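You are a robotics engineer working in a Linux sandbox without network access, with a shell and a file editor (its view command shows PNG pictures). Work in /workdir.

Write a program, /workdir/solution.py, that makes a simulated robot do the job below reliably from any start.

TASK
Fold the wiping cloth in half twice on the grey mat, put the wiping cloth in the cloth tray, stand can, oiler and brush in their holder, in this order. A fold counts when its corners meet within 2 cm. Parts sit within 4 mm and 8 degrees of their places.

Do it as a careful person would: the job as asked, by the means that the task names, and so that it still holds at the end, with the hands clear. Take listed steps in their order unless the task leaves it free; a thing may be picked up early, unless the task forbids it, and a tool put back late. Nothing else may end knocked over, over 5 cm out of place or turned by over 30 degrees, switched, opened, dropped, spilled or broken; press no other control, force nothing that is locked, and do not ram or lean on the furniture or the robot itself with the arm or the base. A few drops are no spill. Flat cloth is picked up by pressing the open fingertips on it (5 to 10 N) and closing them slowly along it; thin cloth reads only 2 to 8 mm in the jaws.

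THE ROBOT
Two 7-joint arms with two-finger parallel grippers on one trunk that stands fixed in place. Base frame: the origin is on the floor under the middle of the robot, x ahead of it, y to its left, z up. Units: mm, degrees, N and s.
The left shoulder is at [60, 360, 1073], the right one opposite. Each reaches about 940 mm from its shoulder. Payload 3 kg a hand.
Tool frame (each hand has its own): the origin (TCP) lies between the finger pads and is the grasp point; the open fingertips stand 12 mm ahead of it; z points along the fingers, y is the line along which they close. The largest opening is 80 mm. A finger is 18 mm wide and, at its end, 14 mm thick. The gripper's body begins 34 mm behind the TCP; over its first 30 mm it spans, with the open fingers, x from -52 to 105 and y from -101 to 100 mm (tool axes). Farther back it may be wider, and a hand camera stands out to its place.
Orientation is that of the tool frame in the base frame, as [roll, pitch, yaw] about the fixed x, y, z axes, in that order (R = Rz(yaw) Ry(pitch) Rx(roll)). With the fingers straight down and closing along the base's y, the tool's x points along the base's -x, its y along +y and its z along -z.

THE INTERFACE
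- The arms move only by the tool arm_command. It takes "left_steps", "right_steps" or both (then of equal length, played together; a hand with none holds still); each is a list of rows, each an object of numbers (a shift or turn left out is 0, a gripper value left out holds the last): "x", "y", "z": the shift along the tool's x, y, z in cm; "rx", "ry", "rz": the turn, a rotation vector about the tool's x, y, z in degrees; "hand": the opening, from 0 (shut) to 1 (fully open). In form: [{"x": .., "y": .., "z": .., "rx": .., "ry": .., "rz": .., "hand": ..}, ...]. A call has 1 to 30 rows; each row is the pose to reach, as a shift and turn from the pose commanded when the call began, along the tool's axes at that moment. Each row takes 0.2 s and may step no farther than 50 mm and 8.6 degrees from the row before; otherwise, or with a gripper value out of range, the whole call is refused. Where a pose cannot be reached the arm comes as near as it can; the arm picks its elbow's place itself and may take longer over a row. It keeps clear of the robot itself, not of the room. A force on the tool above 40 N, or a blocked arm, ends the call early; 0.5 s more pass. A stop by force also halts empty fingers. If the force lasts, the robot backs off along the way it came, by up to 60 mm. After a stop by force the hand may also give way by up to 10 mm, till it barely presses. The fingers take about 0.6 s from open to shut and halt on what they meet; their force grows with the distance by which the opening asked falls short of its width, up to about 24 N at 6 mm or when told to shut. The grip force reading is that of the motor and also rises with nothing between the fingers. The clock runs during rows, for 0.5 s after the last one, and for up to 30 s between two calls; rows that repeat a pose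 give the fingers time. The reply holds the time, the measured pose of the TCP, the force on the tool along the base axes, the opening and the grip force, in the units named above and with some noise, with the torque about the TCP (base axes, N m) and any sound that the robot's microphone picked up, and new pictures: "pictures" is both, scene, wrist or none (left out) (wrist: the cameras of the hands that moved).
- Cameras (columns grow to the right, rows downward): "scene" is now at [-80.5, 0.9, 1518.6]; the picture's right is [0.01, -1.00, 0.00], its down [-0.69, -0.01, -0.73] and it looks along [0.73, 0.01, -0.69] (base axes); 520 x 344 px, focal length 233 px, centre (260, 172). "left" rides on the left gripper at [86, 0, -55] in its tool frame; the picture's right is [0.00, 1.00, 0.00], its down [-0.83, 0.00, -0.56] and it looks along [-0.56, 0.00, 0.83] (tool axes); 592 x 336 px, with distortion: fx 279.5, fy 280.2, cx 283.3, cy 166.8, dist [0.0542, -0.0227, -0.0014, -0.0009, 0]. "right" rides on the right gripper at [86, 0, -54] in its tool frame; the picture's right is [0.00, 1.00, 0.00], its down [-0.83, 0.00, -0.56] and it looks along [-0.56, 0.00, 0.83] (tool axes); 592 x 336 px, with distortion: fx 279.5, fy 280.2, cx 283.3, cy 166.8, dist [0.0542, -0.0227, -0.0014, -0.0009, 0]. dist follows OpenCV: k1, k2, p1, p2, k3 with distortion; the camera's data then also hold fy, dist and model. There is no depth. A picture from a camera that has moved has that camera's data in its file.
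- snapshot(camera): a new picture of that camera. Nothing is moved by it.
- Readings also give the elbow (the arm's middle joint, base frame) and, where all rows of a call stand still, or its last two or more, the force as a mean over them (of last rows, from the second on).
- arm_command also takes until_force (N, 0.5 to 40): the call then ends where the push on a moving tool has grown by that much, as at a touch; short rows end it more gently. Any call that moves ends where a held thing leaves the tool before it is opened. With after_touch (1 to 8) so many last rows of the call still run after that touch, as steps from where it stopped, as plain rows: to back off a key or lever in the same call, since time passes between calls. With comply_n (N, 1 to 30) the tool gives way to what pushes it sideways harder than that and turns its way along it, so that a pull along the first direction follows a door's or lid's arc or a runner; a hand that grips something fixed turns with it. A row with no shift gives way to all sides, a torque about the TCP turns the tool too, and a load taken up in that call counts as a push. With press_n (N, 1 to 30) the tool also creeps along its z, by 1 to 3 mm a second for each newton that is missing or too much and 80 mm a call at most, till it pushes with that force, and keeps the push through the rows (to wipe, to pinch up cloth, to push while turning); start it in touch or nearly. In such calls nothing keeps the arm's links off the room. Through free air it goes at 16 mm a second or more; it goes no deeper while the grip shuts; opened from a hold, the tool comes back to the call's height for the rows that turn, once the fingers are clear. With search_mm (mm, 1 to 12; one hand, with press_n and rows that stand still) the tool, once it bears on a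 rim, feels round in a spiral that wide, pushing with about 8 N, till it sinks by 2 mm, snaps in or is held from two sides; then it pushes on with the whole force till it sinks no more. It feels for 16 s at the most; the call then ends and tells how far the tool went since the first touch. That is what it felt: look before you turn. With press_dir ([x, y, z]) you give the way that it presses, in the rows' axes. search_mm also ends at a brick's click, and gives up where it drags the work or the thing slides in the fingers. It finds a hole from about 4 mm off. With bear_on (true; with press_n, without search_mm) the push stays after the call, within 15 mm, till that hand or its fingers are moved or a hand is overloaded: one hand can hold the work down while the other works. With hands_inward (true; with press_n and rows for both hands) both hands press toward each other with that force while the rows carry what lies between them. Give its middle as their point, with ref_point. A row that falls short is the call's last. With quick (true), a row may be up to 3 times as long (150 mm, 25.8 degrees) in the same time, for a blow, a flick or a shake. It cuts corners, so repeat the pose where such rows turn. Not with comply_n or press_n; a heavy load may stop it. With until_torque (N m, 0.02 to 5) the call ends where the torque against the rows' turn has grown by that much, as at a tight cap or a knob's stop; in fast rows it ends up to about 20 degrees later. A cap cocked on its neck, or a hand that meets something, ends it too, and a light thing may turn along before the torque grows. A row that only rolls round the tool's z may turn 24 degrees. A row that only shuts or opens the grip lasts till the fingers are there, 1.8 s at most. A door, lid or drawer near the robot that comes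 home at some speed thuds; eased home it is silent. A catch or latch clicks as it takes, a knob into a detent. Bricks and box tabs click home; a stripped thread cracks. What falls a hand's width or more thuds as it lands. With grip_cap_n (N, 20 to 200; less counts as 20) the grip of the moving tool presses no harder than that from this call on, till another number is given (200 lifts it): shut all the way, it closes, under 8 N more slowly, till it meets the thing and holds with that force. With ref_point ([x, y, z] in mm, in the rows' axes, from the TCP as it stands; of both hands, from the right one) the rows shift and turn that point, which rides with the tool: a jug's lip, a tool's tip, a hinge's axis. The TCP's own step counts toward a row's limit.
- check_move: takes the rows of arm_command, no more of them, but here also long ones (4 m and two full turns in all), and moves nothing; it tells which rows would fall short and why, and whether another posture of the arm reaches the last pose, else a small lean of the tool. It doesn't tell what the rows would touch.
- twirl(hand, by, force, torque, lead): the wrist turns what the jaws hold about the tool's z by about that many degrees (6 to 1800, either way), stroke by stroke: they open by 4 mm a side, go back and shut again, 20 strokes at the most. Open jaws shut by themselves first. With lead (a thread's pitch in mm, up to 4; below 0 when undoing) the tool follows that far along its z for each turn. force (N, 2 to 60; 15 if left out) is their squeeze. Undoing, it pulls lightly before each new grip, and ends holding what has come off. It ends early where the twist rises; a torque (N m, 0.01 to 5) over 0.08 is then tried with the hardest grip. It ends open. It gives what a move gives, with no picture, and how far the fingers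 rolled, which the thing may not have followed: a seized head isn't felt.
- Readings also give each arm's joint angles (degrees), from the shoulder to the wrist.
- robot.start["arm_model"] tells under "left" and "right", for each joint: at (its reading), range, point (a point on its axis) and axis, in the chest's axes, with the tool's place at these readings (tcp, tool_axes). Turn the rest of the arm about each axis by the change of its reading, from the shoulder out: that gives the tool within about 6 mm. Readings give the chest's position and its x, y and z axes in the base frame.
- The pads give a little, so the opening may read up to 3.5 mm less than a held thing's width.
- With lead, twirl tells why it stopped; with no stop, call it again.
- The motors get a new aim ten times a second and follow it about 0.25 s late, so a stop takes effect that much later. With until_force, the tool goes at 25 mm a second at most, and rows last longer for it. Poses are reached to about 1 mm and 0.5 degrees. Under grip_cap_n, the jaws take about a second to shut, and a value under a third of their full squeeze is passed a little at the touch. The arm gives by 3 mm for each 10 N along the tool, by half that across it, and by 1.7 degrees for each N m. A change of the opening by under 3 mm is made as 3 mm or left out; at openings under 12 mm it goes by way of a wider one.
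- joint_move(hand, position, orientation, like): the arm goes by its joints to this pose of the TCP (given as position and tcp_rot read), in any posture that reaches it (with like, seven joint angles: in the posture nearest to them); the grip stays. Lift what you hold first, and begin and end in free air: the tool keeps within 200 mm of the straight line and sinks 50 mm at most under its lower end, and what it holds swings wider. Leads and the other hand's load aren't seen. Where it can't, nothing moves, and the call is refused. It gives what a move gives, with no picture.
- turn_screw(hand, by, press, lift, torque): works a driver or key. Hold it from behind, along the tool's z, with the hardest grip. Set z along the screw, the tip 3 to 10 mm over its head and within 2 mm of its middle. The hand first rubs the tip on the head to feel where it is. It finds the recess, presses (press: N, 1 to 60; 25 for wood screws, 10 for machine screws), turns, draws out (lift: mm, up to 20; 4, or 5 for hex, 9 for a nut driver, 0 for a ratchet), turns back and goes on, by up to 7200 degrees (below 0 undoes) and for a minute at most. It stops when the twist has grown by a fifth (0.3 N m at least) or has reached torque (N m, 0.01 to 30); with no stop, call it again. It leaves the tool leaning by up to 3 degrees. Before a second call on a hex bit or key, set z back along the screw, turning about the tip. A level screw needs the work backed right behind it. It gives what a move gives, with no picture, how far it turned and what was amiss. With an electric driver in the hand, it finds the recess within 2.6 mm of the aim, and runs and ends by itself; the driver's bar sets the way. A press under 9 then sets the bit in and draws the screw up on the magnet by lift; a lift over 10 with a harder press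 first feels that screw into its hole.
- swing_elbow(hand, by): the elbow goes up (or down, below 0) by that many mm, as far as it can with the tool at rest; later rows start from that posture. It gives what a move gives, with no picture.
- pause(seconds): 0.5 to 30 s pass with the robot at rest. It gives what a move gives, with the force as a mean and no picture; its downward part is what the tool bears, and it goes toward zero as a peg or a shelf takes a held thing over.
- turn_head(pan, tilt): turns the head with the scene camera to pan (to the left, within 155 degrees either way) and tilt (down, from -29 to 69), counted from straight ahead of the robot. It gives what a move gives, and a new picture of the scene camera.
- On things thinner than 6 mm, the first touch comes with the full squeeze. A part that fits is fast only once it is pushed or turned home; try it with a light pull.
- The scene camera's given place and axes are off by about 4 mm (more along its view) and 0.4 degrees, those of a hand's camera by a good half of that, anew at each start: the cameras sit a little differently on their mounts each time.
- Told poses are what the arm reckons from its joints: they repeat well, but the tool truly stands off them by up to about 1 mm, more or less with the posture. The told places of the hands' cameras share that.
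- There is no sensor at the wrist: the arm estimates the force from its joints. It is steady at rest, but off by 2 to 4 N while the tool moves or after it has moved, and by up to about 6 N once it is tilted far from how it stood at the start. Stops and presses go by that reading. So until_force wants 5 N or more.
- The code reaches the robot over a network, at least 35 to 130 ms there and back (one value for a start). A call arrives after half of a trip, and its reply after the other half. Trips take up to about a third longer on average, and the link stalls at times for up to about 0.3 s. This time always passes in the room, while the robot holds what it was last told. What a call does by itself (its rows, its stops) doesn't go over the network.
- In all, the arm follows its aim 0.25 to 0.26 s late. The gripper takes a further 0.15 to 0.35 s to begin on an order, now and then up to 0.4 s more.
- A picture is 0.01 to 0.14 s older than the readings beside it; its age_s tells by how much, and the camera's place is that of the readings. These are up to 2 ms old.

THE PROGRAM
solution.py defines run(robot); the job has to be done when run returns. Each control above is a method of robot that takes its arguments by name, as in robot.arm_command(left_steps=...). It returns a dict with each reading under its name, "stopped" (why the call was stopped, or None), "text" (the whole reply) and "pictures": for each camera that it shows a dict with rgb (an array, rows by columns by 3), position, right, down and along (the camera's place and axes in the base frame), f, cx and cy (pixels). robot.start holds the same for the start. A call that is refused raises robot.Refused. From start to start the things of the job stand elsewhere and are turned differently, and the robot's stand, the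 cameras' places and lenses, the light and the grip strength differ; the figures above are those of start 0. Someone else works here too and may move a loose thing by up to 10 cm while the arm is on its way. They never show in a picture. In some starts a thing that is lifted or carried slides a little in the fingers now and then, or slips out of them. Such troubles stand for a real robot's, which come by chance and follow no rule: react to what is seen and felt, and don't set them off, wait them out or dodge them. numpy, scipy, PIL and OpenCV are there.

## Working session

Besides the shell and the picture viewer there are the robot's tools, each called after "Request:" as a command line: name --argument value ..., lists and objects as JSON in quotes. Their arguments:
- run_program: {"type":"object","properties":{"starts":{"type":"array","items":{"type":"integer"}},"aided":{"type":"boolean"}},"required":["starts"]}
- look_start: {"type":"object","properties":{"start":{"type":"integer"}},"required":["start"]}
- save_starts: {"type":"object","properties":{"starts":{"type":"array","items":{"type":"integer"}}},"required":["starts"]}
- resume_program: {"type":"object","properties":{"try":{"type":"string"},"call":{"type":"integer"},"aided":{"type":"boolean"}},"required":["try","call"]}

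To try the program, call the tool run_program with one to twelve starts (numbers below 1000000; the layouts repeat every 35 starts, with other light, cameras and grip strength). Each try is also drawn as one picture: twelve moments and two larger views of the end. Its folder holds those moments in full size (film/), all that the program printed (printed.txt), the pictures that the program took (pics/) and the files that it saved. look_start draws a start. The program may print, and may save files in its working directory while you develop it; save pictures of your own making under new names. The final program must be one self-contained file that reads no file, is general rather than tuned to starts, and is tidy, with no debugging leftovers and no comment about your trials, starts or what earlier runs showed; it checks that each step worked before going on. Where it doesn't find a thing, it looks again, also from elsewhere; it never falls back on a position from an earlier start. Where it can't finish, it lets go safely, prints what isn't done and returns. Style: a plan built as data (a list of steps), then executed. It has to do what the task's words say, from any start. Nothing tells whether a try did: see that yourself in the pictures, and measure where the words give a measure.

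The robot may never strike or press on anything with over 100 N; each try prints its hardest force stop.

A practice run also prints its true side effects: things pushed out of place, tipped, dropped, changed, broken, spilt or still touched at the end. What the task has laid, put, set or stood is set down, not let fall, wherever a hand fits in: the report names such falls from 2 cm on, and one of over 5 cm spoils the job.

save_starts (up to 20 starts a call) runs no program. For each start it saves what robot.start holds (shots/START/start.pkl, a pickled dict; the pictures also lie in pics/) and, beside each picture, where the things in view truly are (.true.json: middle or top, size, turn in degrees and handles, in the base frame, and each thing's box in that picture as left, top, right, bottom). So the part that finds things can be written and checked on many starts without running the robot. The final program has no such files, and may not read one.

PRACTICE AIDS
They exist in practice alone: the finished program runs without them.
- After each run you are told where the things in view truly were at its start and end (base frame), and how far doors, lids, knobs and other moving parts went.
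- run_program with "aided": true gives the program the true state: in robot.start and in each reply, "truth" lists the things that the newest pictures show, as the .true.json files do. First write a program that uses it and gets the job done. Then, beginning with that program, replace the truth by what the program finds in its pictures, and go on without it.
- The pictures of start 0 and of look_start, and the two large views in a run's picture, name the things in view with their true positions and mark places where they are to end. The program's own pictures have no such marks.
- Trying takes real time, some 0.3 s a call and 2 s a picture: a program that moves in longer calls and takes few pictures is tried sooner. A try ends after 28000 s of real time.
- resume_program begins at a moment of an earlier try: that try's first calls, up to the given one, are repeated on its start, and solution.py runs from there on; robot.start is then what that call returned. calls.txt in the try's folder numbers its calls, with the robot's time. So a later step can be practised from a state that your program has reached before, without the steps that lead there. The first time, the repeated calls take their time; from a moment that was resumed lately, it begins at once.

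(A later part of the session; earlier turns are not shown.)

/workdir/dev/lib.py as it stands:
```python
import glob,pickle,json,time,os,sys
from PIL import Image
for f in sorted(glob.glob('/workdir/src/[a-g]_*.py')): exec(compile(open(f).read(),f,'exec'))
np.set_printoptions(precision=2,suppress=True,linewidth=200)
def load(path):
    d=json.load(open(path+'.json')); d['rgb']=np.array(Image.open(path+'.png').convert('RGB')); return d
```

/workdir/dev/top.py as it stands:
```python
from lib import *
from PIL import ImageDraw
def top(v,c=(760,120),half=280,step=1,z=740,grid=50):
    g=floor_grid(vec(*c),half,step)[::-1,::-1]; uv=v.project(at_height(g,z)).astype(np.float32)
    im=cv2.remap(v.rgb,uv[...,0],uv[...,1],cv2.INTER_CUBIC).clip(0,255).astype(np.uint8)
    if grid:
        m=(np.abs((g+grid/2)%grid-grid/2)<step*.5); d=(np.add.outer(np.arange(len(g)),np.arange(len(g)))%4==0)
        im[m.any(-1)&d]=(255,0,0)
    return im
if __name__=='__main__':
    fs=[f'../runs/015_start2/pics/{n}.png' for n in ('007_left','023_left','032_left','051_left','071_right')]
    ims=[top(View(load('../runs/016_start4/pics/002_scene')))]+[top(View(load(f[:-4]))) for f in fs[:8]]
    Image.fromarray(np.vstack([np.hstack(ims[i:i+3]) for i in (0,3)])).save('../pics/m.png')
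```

```bash
cd /workdir; ls runs/020_start15 runs/020_start15/pics runs/020_start15/film; sed -n '/FIND oiler at \[ 717. -353.  740.\] tilt 0 err \[ 0.1/,/FIND oiler at \[ 675/p' runs/020_start15/log.txt | cut -c1-260 | grep -v "hardest press.*\]$" ; grep -n "leant" runs/020_start15/log.txt; cat runs/020_start15/printed.txt
```

```text
runs/020_start15:
calls.txt
film
film.png
log.pkl
log.txt
pics
printed.txt
solution.py

runs/020_start15/film:
00_0s.png
01_16s.png
02_39s.png
03_70s.png
04_95s.png
05_120s.png
06_148s.png
07_169s.png
08_202s.png
09_258s.png
10_315s.png
11_355s.png

runs/020_start15/pics:
000_left.json
000_left.png
000_right.json
000_right.png
000_scene.json
000_scene.png
002_scene.json
002_scene.png
005_left.json
005_left.png
007_left.json
007_left.png
010_left.json
010_left.png
014_left.json
014_left.png
016_left.json
016_left.png
020_right.json
020_right.png
023_right.json
023_right.png
025_right.json
025_right.png
028_right.json
028_right.png
030_right.json
030_right.png
033_right.json
033_right.png
035_scene.json
035_scene.png
037_right.json
037_right.png
040_right.json
040_right.png
042_right.json
042_right.png
045_scene.json
045_scene.png
047_right.json
047_right.png
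050_right.json
050_right.png
052_right.json
052_right.png
055_right.json
055_right.png
058_right.json
058_right.png
063_right.json
063_right.png
067_right.json
067_right.png
074_right.json
074_right.png
077_right.json
077_right.png
079_right.json
079_right.png
082_scene.json
082_scene.png
084_right.json
084_right.png
086_right.json
086_right.png
089_right.json
089_right.png
091_right.json
091_right.png
095_right.json
095_right.png
100_right.json
100_right.png
103_right.json
103_right.png
105_right.json
105_right.png
108_right.json
108_right.png
120_right.json
120_right.png
123_right.json
123_right.png
125_right.json
125_right.png
127_scene.json
127_scene.png
129_right.json
129_right.png
131_right.json
131_right.png
133_right.json
133_right.png
136_right.json
136_right.png
139_right.json
139_right.png
143_right.json
143_right.png
147_right.json
147_right.png
155_right.json
155_right.png
157_right.json
157_right.png
159_right.json
159_right.png
162_right.json
162_right.png
165_right.json
165_right.png
169_right.json
169_right.png
172_right.json
172_right.png
FIND oiler at [ 717. -353.  740.] tilt 0 err [ 0.1  0.2 -1.2] 0.0
FIND brush at [ 766. -354.  740.] tilt 0 err [ 0.6 -0.8 -1.2] 0.0
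GRIP [ 717.1 -352.8  821.8   30.    20.     0. ] 20.875442839182334
[73] pick_up>travel t=166.9  | r [ 716.6 -352.9  867.3   29.7   19.9    0. ] F[-3.2, 0.1, -1.7] o=35.6 g=0.1 
[74] pick_up>g>still_there>picture t=None right 
      ['taken']
   share 0.87
STILL True oiler at [ 717. -353.  740.] tilt 0 err [-0.5  0.2 -1.2] 0.0
[75] stand_in_holder>pick_up t=169.4  | r [ 716.5 -353.1  825.3   30.2   19.9    0. ] F[-1.9, -1.9, 0.0] o=35.6 g=0.0 
[76] stand_in_holder>pick_up t=170.6  | r [ 716.4 -352.4  821.3   29.7   19.9   -0. ] F[-3.4, -1.6, -0.4] o=35.6 g=0.1 
[77] pick_up>g>still_there>picture t=None right 
      ['taken']
   share 0.89
STILL True oiler at [ 717. -353.  740.] tilt 0 err [-0.1  0.3 -1.2] 0.0
[78] stand_in_holder>pick_up t=171.6  | r [ 716.5 -352.5  821.4   29.7   19.9   -0. ] F[-3.5, -1.7, -0.6] o=35.6 g=0.0 
[79] pick_up>close_on>jaws t=174.6  | r [ 717.  -351.9  822.7   30.2   20.    -0.1] F[-4.2, -1.0, 1.5] o=15.4 g=18.0 
ROUTE [ 716.9 -352.7  748.8   30.2] [ 694.3 -301.9  748.8   30.2] [ 671.7 -251.1  748.8   45.1] [ 671.7 -251.1  785.    60. ]
[80] stand_in_holder>carry_to_hole t=178.7  | r [ 671.4 -251.1  868.8   60.1   20.     0. ] F[-1.2, -1.5, -2.5] o=4.4 g=28.7 
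[81] carry_to_hole>check>check>picture t=None right 
      ['taken']
   share 0.77
   share 0.8
HOLD oiler change [-1.4  0.  11.5] err [-0.3 -0.   1.6] true tilt 2 est 3.3
[82] stand_in_holder>carry_to_hole t=180.5  | r [ 661.8 -211.6  879.1   60.    16.8   -0. ] F[-0.8, -1.2, -1.4] o=0.0 g=21.2 stopped in row 4 (right hand): the held thing left the tool; the commanded pose is now the measured one
[83] look>travel t=183.1  | r [ 692.1 -342.9 1056.1   70.2   -0.1   -0.1] F[-1.6, -1.5, 0.8] o=0.0 g=21.4 
[84] g>find_tools>look>picture t=None right 
      ['taken']
[85] look>travel t=186.5  | r [ 650.6 -282.9 1056.     0.1   -0.1   -0.2] F[-1.5, -1.4, -1.5] o=0.0 g=21.0 
[86] g>find_tools>look>picture t=None right 
      ['taken']
[87] look>travel t=190.2  | r [ 676.9 -180.2 1041.8  -70.3    9.7    0. ] F[-2.3, -2.0, -0.4] o=0.0 g=21.6 
[88] g>find_tools>look>picture t=None right 
      ['taken']
   share 0.96
   share 0.93
   share 0.9
FIND oiler at [ 626. -286.  702.] tilt 90 err [33.9 38.8 52.5] 90.8
FIND brush at [ 766. -354.  740.] tilt 0 err [ 0.5 -0.9 -1.2] 0.0
[89] stand_up>travel t=199.6  | r [ 604.7 -308.8  800.3   47.9   20.     0.1] F[-2.2, -0.8, -0.5] o=29.9 g=0.1 
[90] stand_in_holder>stand_up t=202.1  | r [ 604.6 -308.7  755.4   47.8   20.     0.1] F[-2.7, -1.7, -1.4] o=29.9 g=0.0 
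[91] stand_up>close_on>jaws t=204.9  | r [ 604.6 -308.7  755.3   47.8   20.     0.2] F[-2.5, -1.6, -1.4] o=14.7 g=26.0 
[92] stand_in_holder>stand_up t=209.9  | r [ 633.9 -299.8  945.8   53.4  -23.4   -0.3] F[-1.1, -3.2, -2.7] o=14.7 g=26.6 
[93] stand_in_holder>stand_up t=214.7  | r [ 666.8 -290.4  833.1   59.9  -70.9   -0.2] F[-2.2, -2.3, -1.5] o=14.7 g=25.3 
[94] stand_up>lift t=216.7  | r [ 672.2 -287.9  828.6   57.7  -69.7   -2.2] F[0.2, -1.6, -1.4] o=14.7 g=26.0 stopped in row 7 (right hand): the arm was blocked (forearm on something outside); the commanded pose is now the measured one
[95] stand_up>release>jaws t=218.4  | r [ 671.3 -288.1  828.5   57.6  -69.6   -2.3] F[1.3, -0.8, -0.6] o=29.7 g=0.0 
[96] release>lift t=220.2  | r [ 671.6 -287.8  888.6   57.7  -69.6   -2.3] F[-0.1, -1.9, -2.9] o=29.7 g=0.1 
[97] look>travel t=224.0  | r [ 695.6 -383.  1056.6   69.9   -0.2    0.2] F[-0.6, -1.5, -0.4] o=29.7 g=0.0 
[98] g>find_tools>look>picture t=None right 
      ['taken']
[99] look>travel t=227.5  | r [ 653.3 -323.8 1055.8    0.2    0.1   -0. ] F[-0.4, -1.4, 0.0] o=29.7 g=0.0 
[100] g>find_tools>look>picture t=None right 
      ['taken']
[101] look>travel t=231.1  | r [ 678.8 -220.  1040.9  -69.9    9.8   -0.3] F[-2.4, -2.4, -0.4] o=29.7 g=0.0 
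[102] g>find_tools>look>picture t=None right 
      ['taken']
   share 0.35
   share 0.95
   share 0.87
[103] park>travel t=238.1  | r [ 449.7 -430.3 1049.4    0.2   -0.2    0.1] F[-1.6, -2.9, -2.1] o=29.7 g=0.1 
[104] g>find_tools>glance>scene t=239.2  
[105] look>travel t=243.2  | r [ 673.  -368.2 1056.5   94.8   -0.3   -0. ] F[-1.1, -2.7, 1.8] o=29.7 g=0.0 
[106] g>find_tools>look>picture t=None right 
      ['taken']
[107] look>travel t=246.7  | r [ 609.6 -331.8 1056.7   24.9   -0.     0.2] F[-0.6, -2.3, -1.5] o=29.7 g=0.0 
[108] g>find_tools>look>picture t=None right 
      ['taken']
[109] look>travel t=250.4  | r [ 589.3 -228.1 1041.5  -45.    10.1    0.2] F[-1.6, -0.7, -0.6] o=29.7 g=0.1 
[110] g>find_tools>look>picture t=None right 
      ['taken']
   share 0.7
   share 0.76
FIND oiler at [ 675. -290.  740.] tilt 0 err [ 0.  -0.8 -1.2] 0.0
175:      ['the right forearm leant on something, up to 46 N', 'hardest press of base, trunk or arm so far: 45 N', 'stops so far: 1']
177:      ['the right forearm leant on something, up to 7 N', 'hardest press of base, trunk or arm so far: 45 N', 'stops so far: 1']
```

```bash
cd /workdir/dev; cat mont.py; ls ../runs/015_start2/pics | grep png | tr '\n' ' '; python top.py; ls ../runs/020_start15/pics | head -20
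```

```text
import sys,glob,os,numpy as np
from PIL import Image, ImageDraw
# mont.py run cols scale names...
runs=sys.argv[1].split(","); cols=int(sys.argv[2]); sc=float(sys.argv[3]); fs=[]
for run,n in [(sorted(glob.glob(f"/workdir/runs/{r}*"))[0],n) for r in runs for n in sys.argv[4:]]:
    fs+=sorted(glob.glob(f'{run}/pics/{n}*.png')) or sorted(glob.glob(f'{run}/{n}*.png'))
W,H=int(592*sc),int(344*sc)
im=Image.new('RGB',(W*cols,H*(-(-len(fs)//cols))))
for i,f in enumerate(fs):
    a=Image.open(f).convert('RGB'); k=min(W/a.width,H/a.height); a=a.resize((int(a.width*k),int(a.height*k)),Image.LANCZOS)
    ImageDraw.Draw(a).text((3,3),os.path.basename(f),fill=(255,0,0))
    im.paste(a,(i%cols*W,i//cols*H))
im.save('/workdir/pics/m.png')
000_left.png 000_right.png 000_scene.png 007_left.png 023_left.png 023_right.png 032_left.png 042_left.png 042_right.png 045_left.png 045_right.png 051_left.png 051_right.png 065_right.png 067_right.png 071_right.png 000_left.json
000_left.png
000_right.json
000_right.png
000_scene.json
000_scene.png
002_scene.json
002_scene.png
005_left.json
005_left.png
007_left.json
007_left.png
010_left.json
010_left.png
014_left.json
014_left.png
016_left.json
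016_left.png
020_right.json
020_right.png
```

View /workdir/pics/m.png

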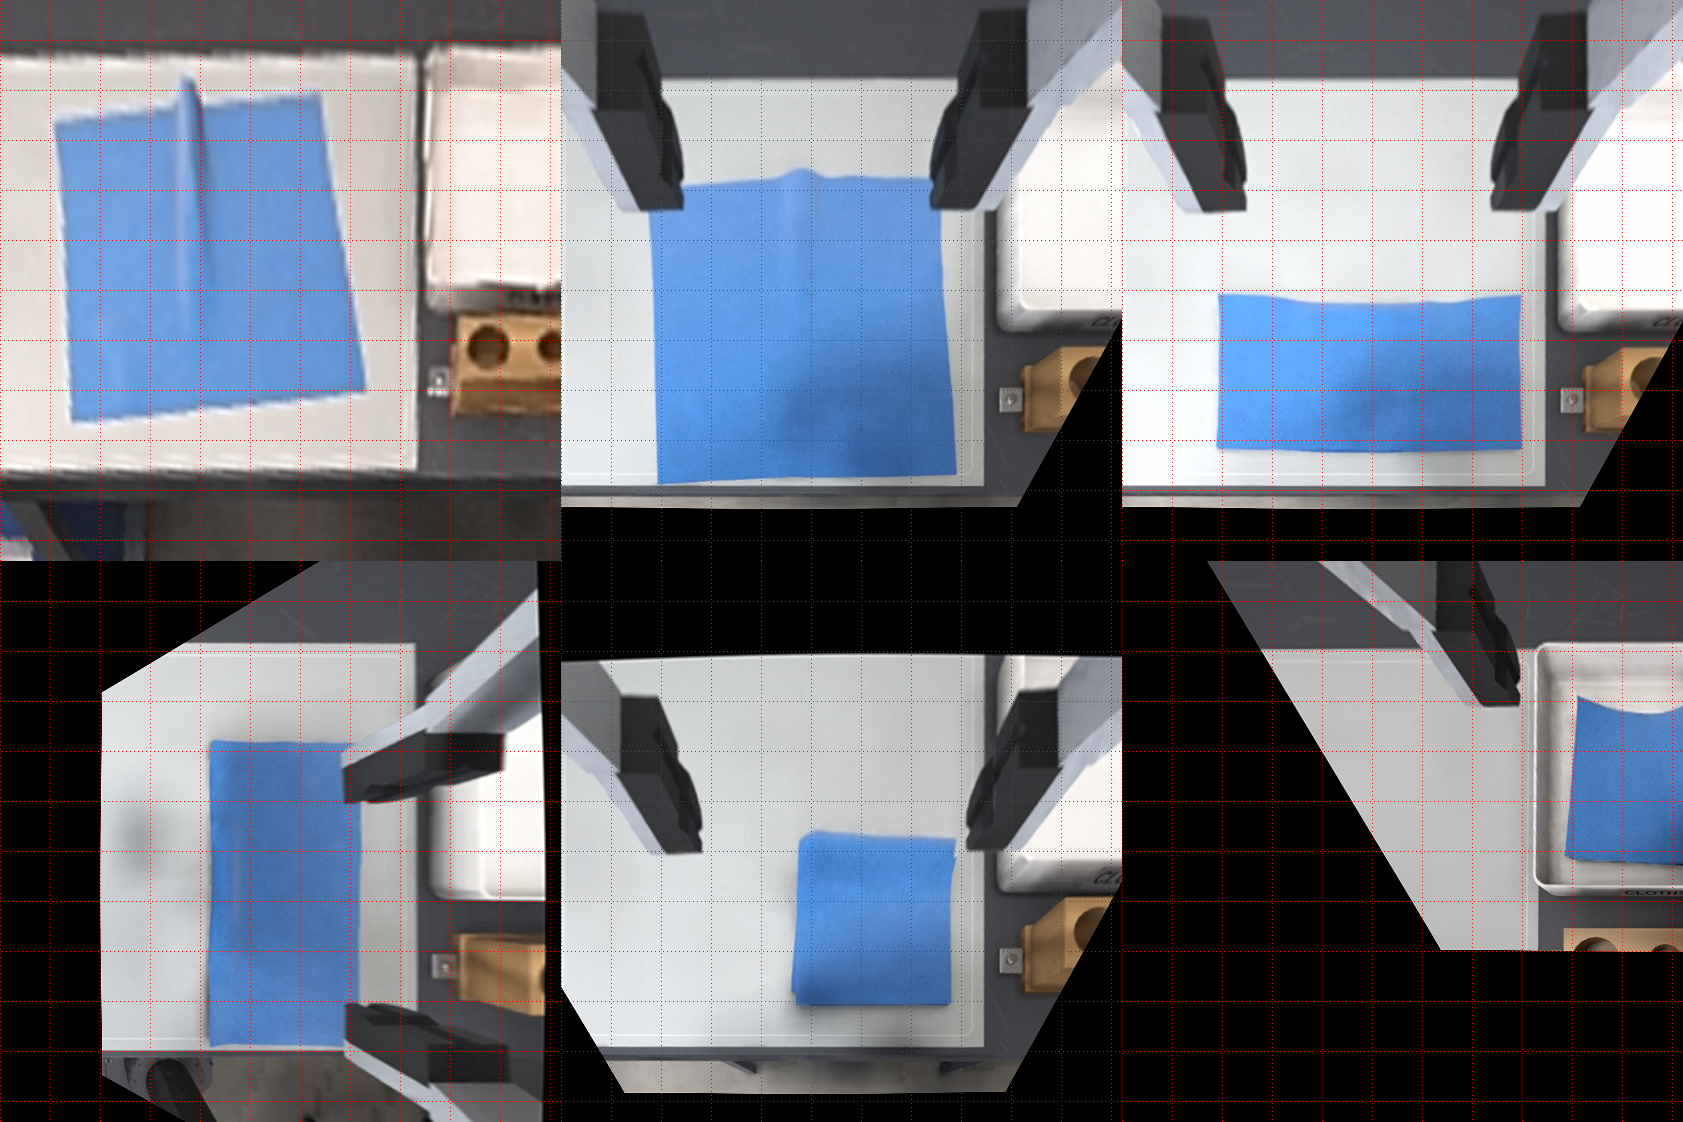

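```bash
cd /workdir; for k in 0 1 2 4; do echo == $k; cat runs/015_start$k/printed.txt | cut -c1-150; done; grep -v "cloth \[" runs/015_start2/log.txt | cut -c1-210 | sed -n 1,75p; grep "cloth \[" runs/015_start2/log.txt | cut -c1-150| uniq
```

```text
== 0
((70, 12, 0), ('side', 50, 12))
4.8/8 5.2/10 > 4.8 4.8 gath 37 30 29 35 hang 126 131 134 134
fold2 [14] 597,21 604,25 601,28 590,27 0.26 762
grab 10.8/23 12 15
tray [14] 740,-58 746,-49 747,-51 747,-46 0.25 771
== 1
((70, 28, 7), ('near', 50, 12))
5.4/6 5.1/6 > 5.4 5.1 gath 34 32 30 30 hang 126 132 135 138
fold2 [11] 595,22 606,22 603,24 597,23 0.25 775
SHORT 40 above
SHORT 43 pinch
grab 2.4/0 11 11
tray [11] 595,22 606,22 603,24 597,23 0.25 775
== 2
((80, 28, 7), ('side', 44, 10))
4.1/12 5.1/11 > 4.1 5.3 gath 30 31 30 29 hang 128 134 136 136
fold2 [10] 598,21 607,26 602,29 597,23 0.26 774
grab 11.2/21 8 10
tray [10] 742,-54 746,-49 748,-46 746,-45 0.25 776
== 4
((70, 22, 6), ('side', 40, 8, 0))
3.1/43 4.7/11 > 3.1 4.7 gath 33 33 31 29 hang 126 129 134 136
fold2 [14] 593,23 607,23 600,26 596,23 0.26 764
grab 4.2/43 7 10
tray [11] 752,-53 760,-48 761,-47 754,-52 0.26 770
((80, 28, 7), ('side', 44, 10))
[1] above t=2.2 stop=None | l [667.8 184.8 764.    5.6  -0.    0.2] F[-0.4, 1.3, -0.3] o=80.1 g=0.0
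[2] touch t=3.6 stop=stopped in row 4 (left hand): the force on the tool changed by as much as was asked; the commanded pose now lies on the row's line, as far along as the tool got | l [668.4 184.9 754.1   5.6
[3] press t=5.0 stop=None | l [669.1 184.4 753.8   5.6   0.2   0. ] F[-2.1, 2.4, 4.9] o=80.1 g=0.1
[4] slide t=6.7 stop=None | l [615.9 160.9 753.7   0.1  -0.1  -0. ] F[0.4, 1.7, 2.3] o=80.1 g=0.1
[5] up t=7.8 stop=None | l [614.4 160.8 796.8   0.   -0.3  -0.1] F[-0.2, 1.6, 0.2] o=80.1 g=0.1
[6] view t=9.4 stop=None | l [599.5 169.7 949.4  -0.    0.1   0. ] F[-1.8, 0.3, 0.0] o=60.0 g=0.0
[7] above t=13.3 stop=None | l [706.3 299.6 764.1 -88.1   0.2   0.3] F[-0.9, 0.8, 0.5] o=40.0 g=0.1 | r [715.1  33.3 764.4  91.9   0.2  -0.2] F[-1.2, -1.4, 1.3] o=40.0 g=0.0
[8] touch t=14.8 stop=stopped in row 5 (left hand): the force on the tool changed by as much as was asked; the commanded pose now lies on the row's line, as far along as the tool got | l [706.6 299.7 754.5 -88.
[9] touch t=16.4 stop=stopped in row 4 (right hand): the force on the tool changed by as much as was asked; the commanded pose now lies on the row's line, as far along as the tool got | r [714.8  33.6 754.5  91
[10] press t=18.0 stop=None | l [707.4 299.6 754.2 -88.1   0.2   0.2] F[-1.5, 1.5, 7.3] o=40.1 g=0.4 | r [715.4  33.8 754.   91.9   0.2  -0.1] F[-2.7, -2.2, 7.5] o=40.1 g=0.8
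[11] pinch t=21.1 stop=None | l [707.3 299.4 754.2 -88.1   0.3   0.1] F[-1.0, 0.2, 6.9] o=9.9 g=0.6 | r [715.1  33.7 754.1  91.8   0.5   0.1] F[0.4, 0.9, 5.6] o=10.4 g=0.4
[12] shut t=22.5 stop=None | l [707.2 299.4 754.2 -88.1   0.5   0.1] F[-1.2, 1.3, 6.0] o=2.7 g=9.5 | r [715.6  34.  754.   91.8   0.4   0. ] F[-0.2, 0.0, 7.6] o=2.7 g=6.9
[13] lift t=24.1 stop=None | l [706.3 300.3 819.2 -88.1   0.3   0.1] F[-1.0, 1.1, 0.3] o=2.7 g=9.8 | r [714.9  33.9 820.6  91.8   0.2  -0.1] F[-1.2, -1.1, -0.9] o=2.7 g=6.3
[14] lift t=29.4 stop=None | l [516.  292.8 815.7 -90.   -0.3   0.1] F[-1.7, 2.5, 0.0] o=2.7 g=9.6 | r [516.   26.3 814.6  90.3  -0.2  -0.2] F[-0.8, 1.1, -0.9] o=2.7 g=6.5
[15] lay t=34.0 stop=None | l [724.7 293.1 766.3 -90.1   0.3   0.1] F[-1.5, 3.8, -0.3] o=2.7 g=9.9 | r [724.4  25.5 765.7  89.9   0.1  -0.1] F[-2.5, 1.0, 0.1] o=2.7 g=6.3
[16] open t=35.6 stop=None | l [724.6 293.1 766.2 -90.1   0.3   0.1] F[-1.7, 3.7, -0.2] o=29.8 g=0.1 | r [724.6  25.6 766.2  89.9   0.1   0.4] F[-1.8, 0.8, 0.8] o=29.8 g=0.0
[17] up t=37.2 stop=None | l [729.6 293.1 826.4 -90.    0.3   0.1] F[-2.3, 0.4, -0.6] o=29.8 g=0.0 | r [729.4  26.4 826.6  89.9   0.2   0.4] F[-0.8, -2.4, -1.0] o=29.8 g=0.0
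[18] view t=40.5 stop=None | l [601.  169.9 949.8  -0.1  -0.3  -0.2] F[-1.4, 0.6, 0.4] o=59.7 g=0.1 | r [ 559.3 -119.   950.3   89.9   -0.    -0.1] F[1.7, -1.0, 0.9] o=59.8 g=0.1
[19] above t=42.5 stop=None | l [669.1 160.9 764.6  -0.1   0.1  -0. ] F[-1.0, 1.5, 0.2] o=79.7 g=0.0
[20] touch t=44.0 stop=stopped in row 4 (left hand): the force on the tool changed by as much as was asked; the commanded pose now lies on the row's line, as far along as the tool got | l [669.7 160.8 754.8  -0
[21] press t=45.3 stop=None | l [669.9 160.7 754.5  -0.1   0.2  -0. ] F[-3.2, 1.4, 4.1] o=79.7 g=0.1
[22] slide t=49.7 stop=None | l [711.3 120.6 754.6  90.    0.1   0.1] F[-2.0, 2.8, 5.9] o=79.7 g=0.0
[23] up t=50.7 stop=None | l [710.1 119.9 797.2  90.    0.    0.1] F[-0.1, 0.8, -0.2] o=79.7 g=0.0
[24] view t=53.8 stop=None | l [711.2 200.2 899.1  -0.1   0.1   0.2] F[-1.0, 0.5, 0.0] o=59.7 g=0.1
[25] view t=57.0 stop=None | l [710.9 229.6 900.5 -90.   -0.1  -0. ] F[-0.1, 0.9, 1.5] o=59.7 g=0.1
[26] above t=59.6 stop=None | l [713.  176.4 763.8 -90.8   0.1  -9.4] F[-1.9, 2.2, 1.2] o=79.7 g=0.0 | r [711.2  61.7 764.4  89.1  -0.2   8.9] F[0.7, -0.1, 1.1] o=79.7 g=0.1
[27] touch t=61.0 stop=stopped in row 4 (left hand): the force on the tool changed by as much as was asked; the commanded pose now lies on the row's line, as far along as the tool got | l [713.6 175.5 756.  -90
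[28] touch t=62.4 stop=stopped in row 4 (right hand): the force on the tool changed by as much as was asked; the commanded pose now lies on the row's line, as far along as the tool got | r [711.2  63.3 756.9  8
[29] press t=63.7 stop=None | l [714.3 174.9 755.5 -90.8  -0.   -9.3] F[-2.1, 2.1, 9.5] o=79.7 g=0.8 | r [712.   64.1 756.1  89.1   0.1   8.9] F[-2.6, -0.9, 9.7] o=79.7 g=0.0
[30] pinch t=70.5 stop=None | l [714.4 174.2 755.4 -90.9   0.1  -9.3] F[-2.6, 2.3, 9.8] o=26.9 g=0.7 | r [712.2  64.8 756.3  89.1   0.    9.1] F[-1.1, 1.4, 10.6] o=27.4 g=1.2
[31] ease t=71.3 stop=None | l [713.2 175.8 756.5 -91.    0.   -9.4] F[-2.2, 1.3, 0.8] o=26.7 g=0.1 | r [711.   62.5 757.1  89.1  -0.3   9. ] F[-0.1, -0.9, 1.1] o=26.9 g=0.3
[32] shut t=75.2 stop=None | l [713.1 175.8 757.  -91.    0.   -9.4] F[-1.6, 1.5, -0.4] o=4.1 g=12.1 | r [711.   63.4 757.6  89.1  -0.3   8.9] F[-0.2, -1.1, 0.8] o=5.1 g=10.7
[33] lift t=76.8 stop=None | l [714.2 175.5 827.  -91.    0.   -9.4] F[-2.2, 0.7, -0.5] o=4.1 g=11.8 | r [711.5  63.  827.   89.1  -0.3   8.9] F[2.5, 2.0, -0.3] o=5.1 g=11.1
[34] lift t=81.9 stop=None | l [514.4 155.8 815.  -89.8  -0.2  -9. ] F[-1.3, 2.2, 0.0] o=4.1 g=12.4 | r [514.8  43.8 814.7  90.1   0.1   9. ] F[-1.7, 0.6, -0.5] o=5.3 g=10.8
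4.1/12 5.1/11 > 4.1 5.3 gath 30 31 30 29 hang 128 134 136 136
[35] lay t=86.2 stop=None | l [711.7 156.1 769.5 -89.8   0.   -8.9] F[-2.2, 1.8, -0.9] o=4.1 g=12.1 | r [711.2  43.3 769.3  90.1  -0.    9. ] F[-1.8, -0.1, 1.4] o=5.3 g=11.3
[36] open t=87.8 stop=None | l [711.8 156.2 769.4 -89.8   0.1  -8.9] F[-1.8, 1.6, -1.3] o=30.1 g=0.1 | r [711.2  43.2 769.1  90.1  -0.    9. ] F[-1.6, 0.0, 1.0] o=30.3 g=0.0
[37] up t=89.4 stop=None | l [717.2 156.2 829.7 -89.8   0.1  -8.9] F[-1.4, 2.0, -1.8] o=30.1 g=0.1 | r [717.   43.2 829.4  90.1  -0.    9. ] F[-0.4, 1.6, -2.4] o=30.3 g=0.1
[38] view t=92.7 stop=None | l [579.9 140.5 899.1   0.1  -0.1  -0.3] F[-3.6, 1.5, -1.5] o=79.6 g=0.0 | r [ 559.3 -119.3  949.5   89.9   -0.1    0.2] F[0.8, -0.2, 1.5] o=79.7 g=0.1
fold2 [10] 598,21 607,26 602,29 597,23 0.26 774
[39] above t=94.5 stop=None | l [674.4  97.6 768.9  -0.1  -0.2   0.2] F[-0.3, 1.5, 0.4] o=59.7 g=0.0
[40] touch t=96.2 stop=stopped in row 5 (left hand): the force on the tool changed by as much as was asked; the commanded pose now lies on the row's line, as far along as the tool got | l [674.7  97.5 756.7  -0
[41] press t=97.5 stop=None | l [674.8  97.6 756.2  -0.1   0.    0.1] F[-0.5, 1.9, 5.1] o=59.7 g=0.1
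[42] slide t=101.9 stop=None | l [734.2  84.7 756.1 -90.1  -0.   -0. ] F[-2.0, 0.7, 5.8] o=59.7 g=0.0
[43] up t=102.9 stop=None | l [734.3  85.3 798.1 -90.2  -0.   -0. ] F[-0.3, 2.1, -1.4] o=59.7 g=0.1
[44] away t=106.0 stop=None | l [559.5 380.1 950.4   0.3   0.2   0.1] F[-0.3, 1.0, -1.0] o=79.6 g=0.1
[45] above t=110.0 stop=None | r [734.8  23.4 767.9  -0.1  -0.2   0. ] F[0.6, 1.4, -0.4] o=43.9 g=0.0
[46] touch t=111.5 stop=stopped in row 5 (right hand): the force on the tool changed by as much as was asked; the commanded pose now lies on the row's line, as far along as the tool got | r [735.3  24.  756.4  
[47] press t=112.9 stop=None | r [735.1  23.9 755.8  -0.1   0.    0.2] F[-1.4, 0.1, 5.2] o=43.9 g=0.4
[48] pinch t=115.6 stop=stopped in row 9 (right hand): the held thing left the tool; the commanded pose is now the measured one | r [736.   23.7 756.2   0.    0.1   0.2] F[0.7, -0.7, 2.9] o=13.4 g=3.4
[49] shut t=117.0 stop=None | r [736.2  23.7 756.3   0.    0.1   0.3] F[0.4, -0.7, 3.7] o=11.2 g=21.0
[50] drag t=123.2 stop=None | r [ 814.1 -175.2  772.    -0.2    3.9  -15. ] F[-2.1, 0.6, 2.2] o=10.9 g=19.7
grab 11.2/21 8 10
[51] open t=124.8 stop=None | r [ 814.1 -175.2  772.    -0.2    3.9  -15. ] F[-2.2, 0.3, 2.1] o=24.8 g=0.1
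[52] up t=127.3 stop=None | r [ 815.  -160.3  849.3    0.2    4.1  -14.9] F[1.8, -1.6, 1.2] o=24.8 g=0.0
[53] view t=128.8 stop=None | r [ 719.5 -134.7  920.5   -0.1    0.1   -0.2] F[-0.9, -0.4, -1.3] o=79.7 g=0.0
tray [10] 742,-54 746,-49 748,-46 746,-45 0.25 776
      cloth [[604, 327, 741], [633, 33, 741], [926, 79, 741], [899, 343, 741]] [765.0, 195.0, 742.0] 0.95 765.0
      cloth [[559, 308, 741], [569, 12, 741], [862, 27, 741], [852, 320, 741]] [713.0, 167.0, 741.0] 0.99 749.0
      cloth [[593, 309, 743], [593, 9, 743], [596, 11, 741], [597, 310, 741]] [663.0, 160.0, 742.0] 0.52 748.0
      cloth [[563, 47, 743], [861, 42, 742], [859, 45, 741], [561, 50, 741]] [713.0, 115.0, 742.0] 0.5 748.0
      cloth [[593, 43, 743], [830, 40, 743], [829, 43, 741], [590, 47, 741]] [712.0, 114.0, 744.0] 0.42 773.0
      cloth [[507, 19, 687], [517, 28, 681], [515, 28, 679], [511, 25, 679]] [514.0, 94.0, 752.0] 0.07 830.0
      cloth [[598, 21, 746], [607, 26, 741], [602, 29, 742], [597, 23, 744]] [671.0, 94.0, 745.0] 0.26 774.0
      cloth [[659, 146, 746], [662, 140, 741], [665, 145, 743], [660, 148, 744]] [731.0, 76.0, 745.0] 0.24 776.0
      cloth [[743, -54, 750], [746, -49, 745], [749, -46, 747], [747, -45, 749]] [811.0, -121.0, 750.0] 0.24 779.0
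      cloth [[742, -54, 750], [746, -49, 745], [748, -46, 747], [746, -45, 749]] [811.0, -122.0, 749.0] 0.25 776.0
```

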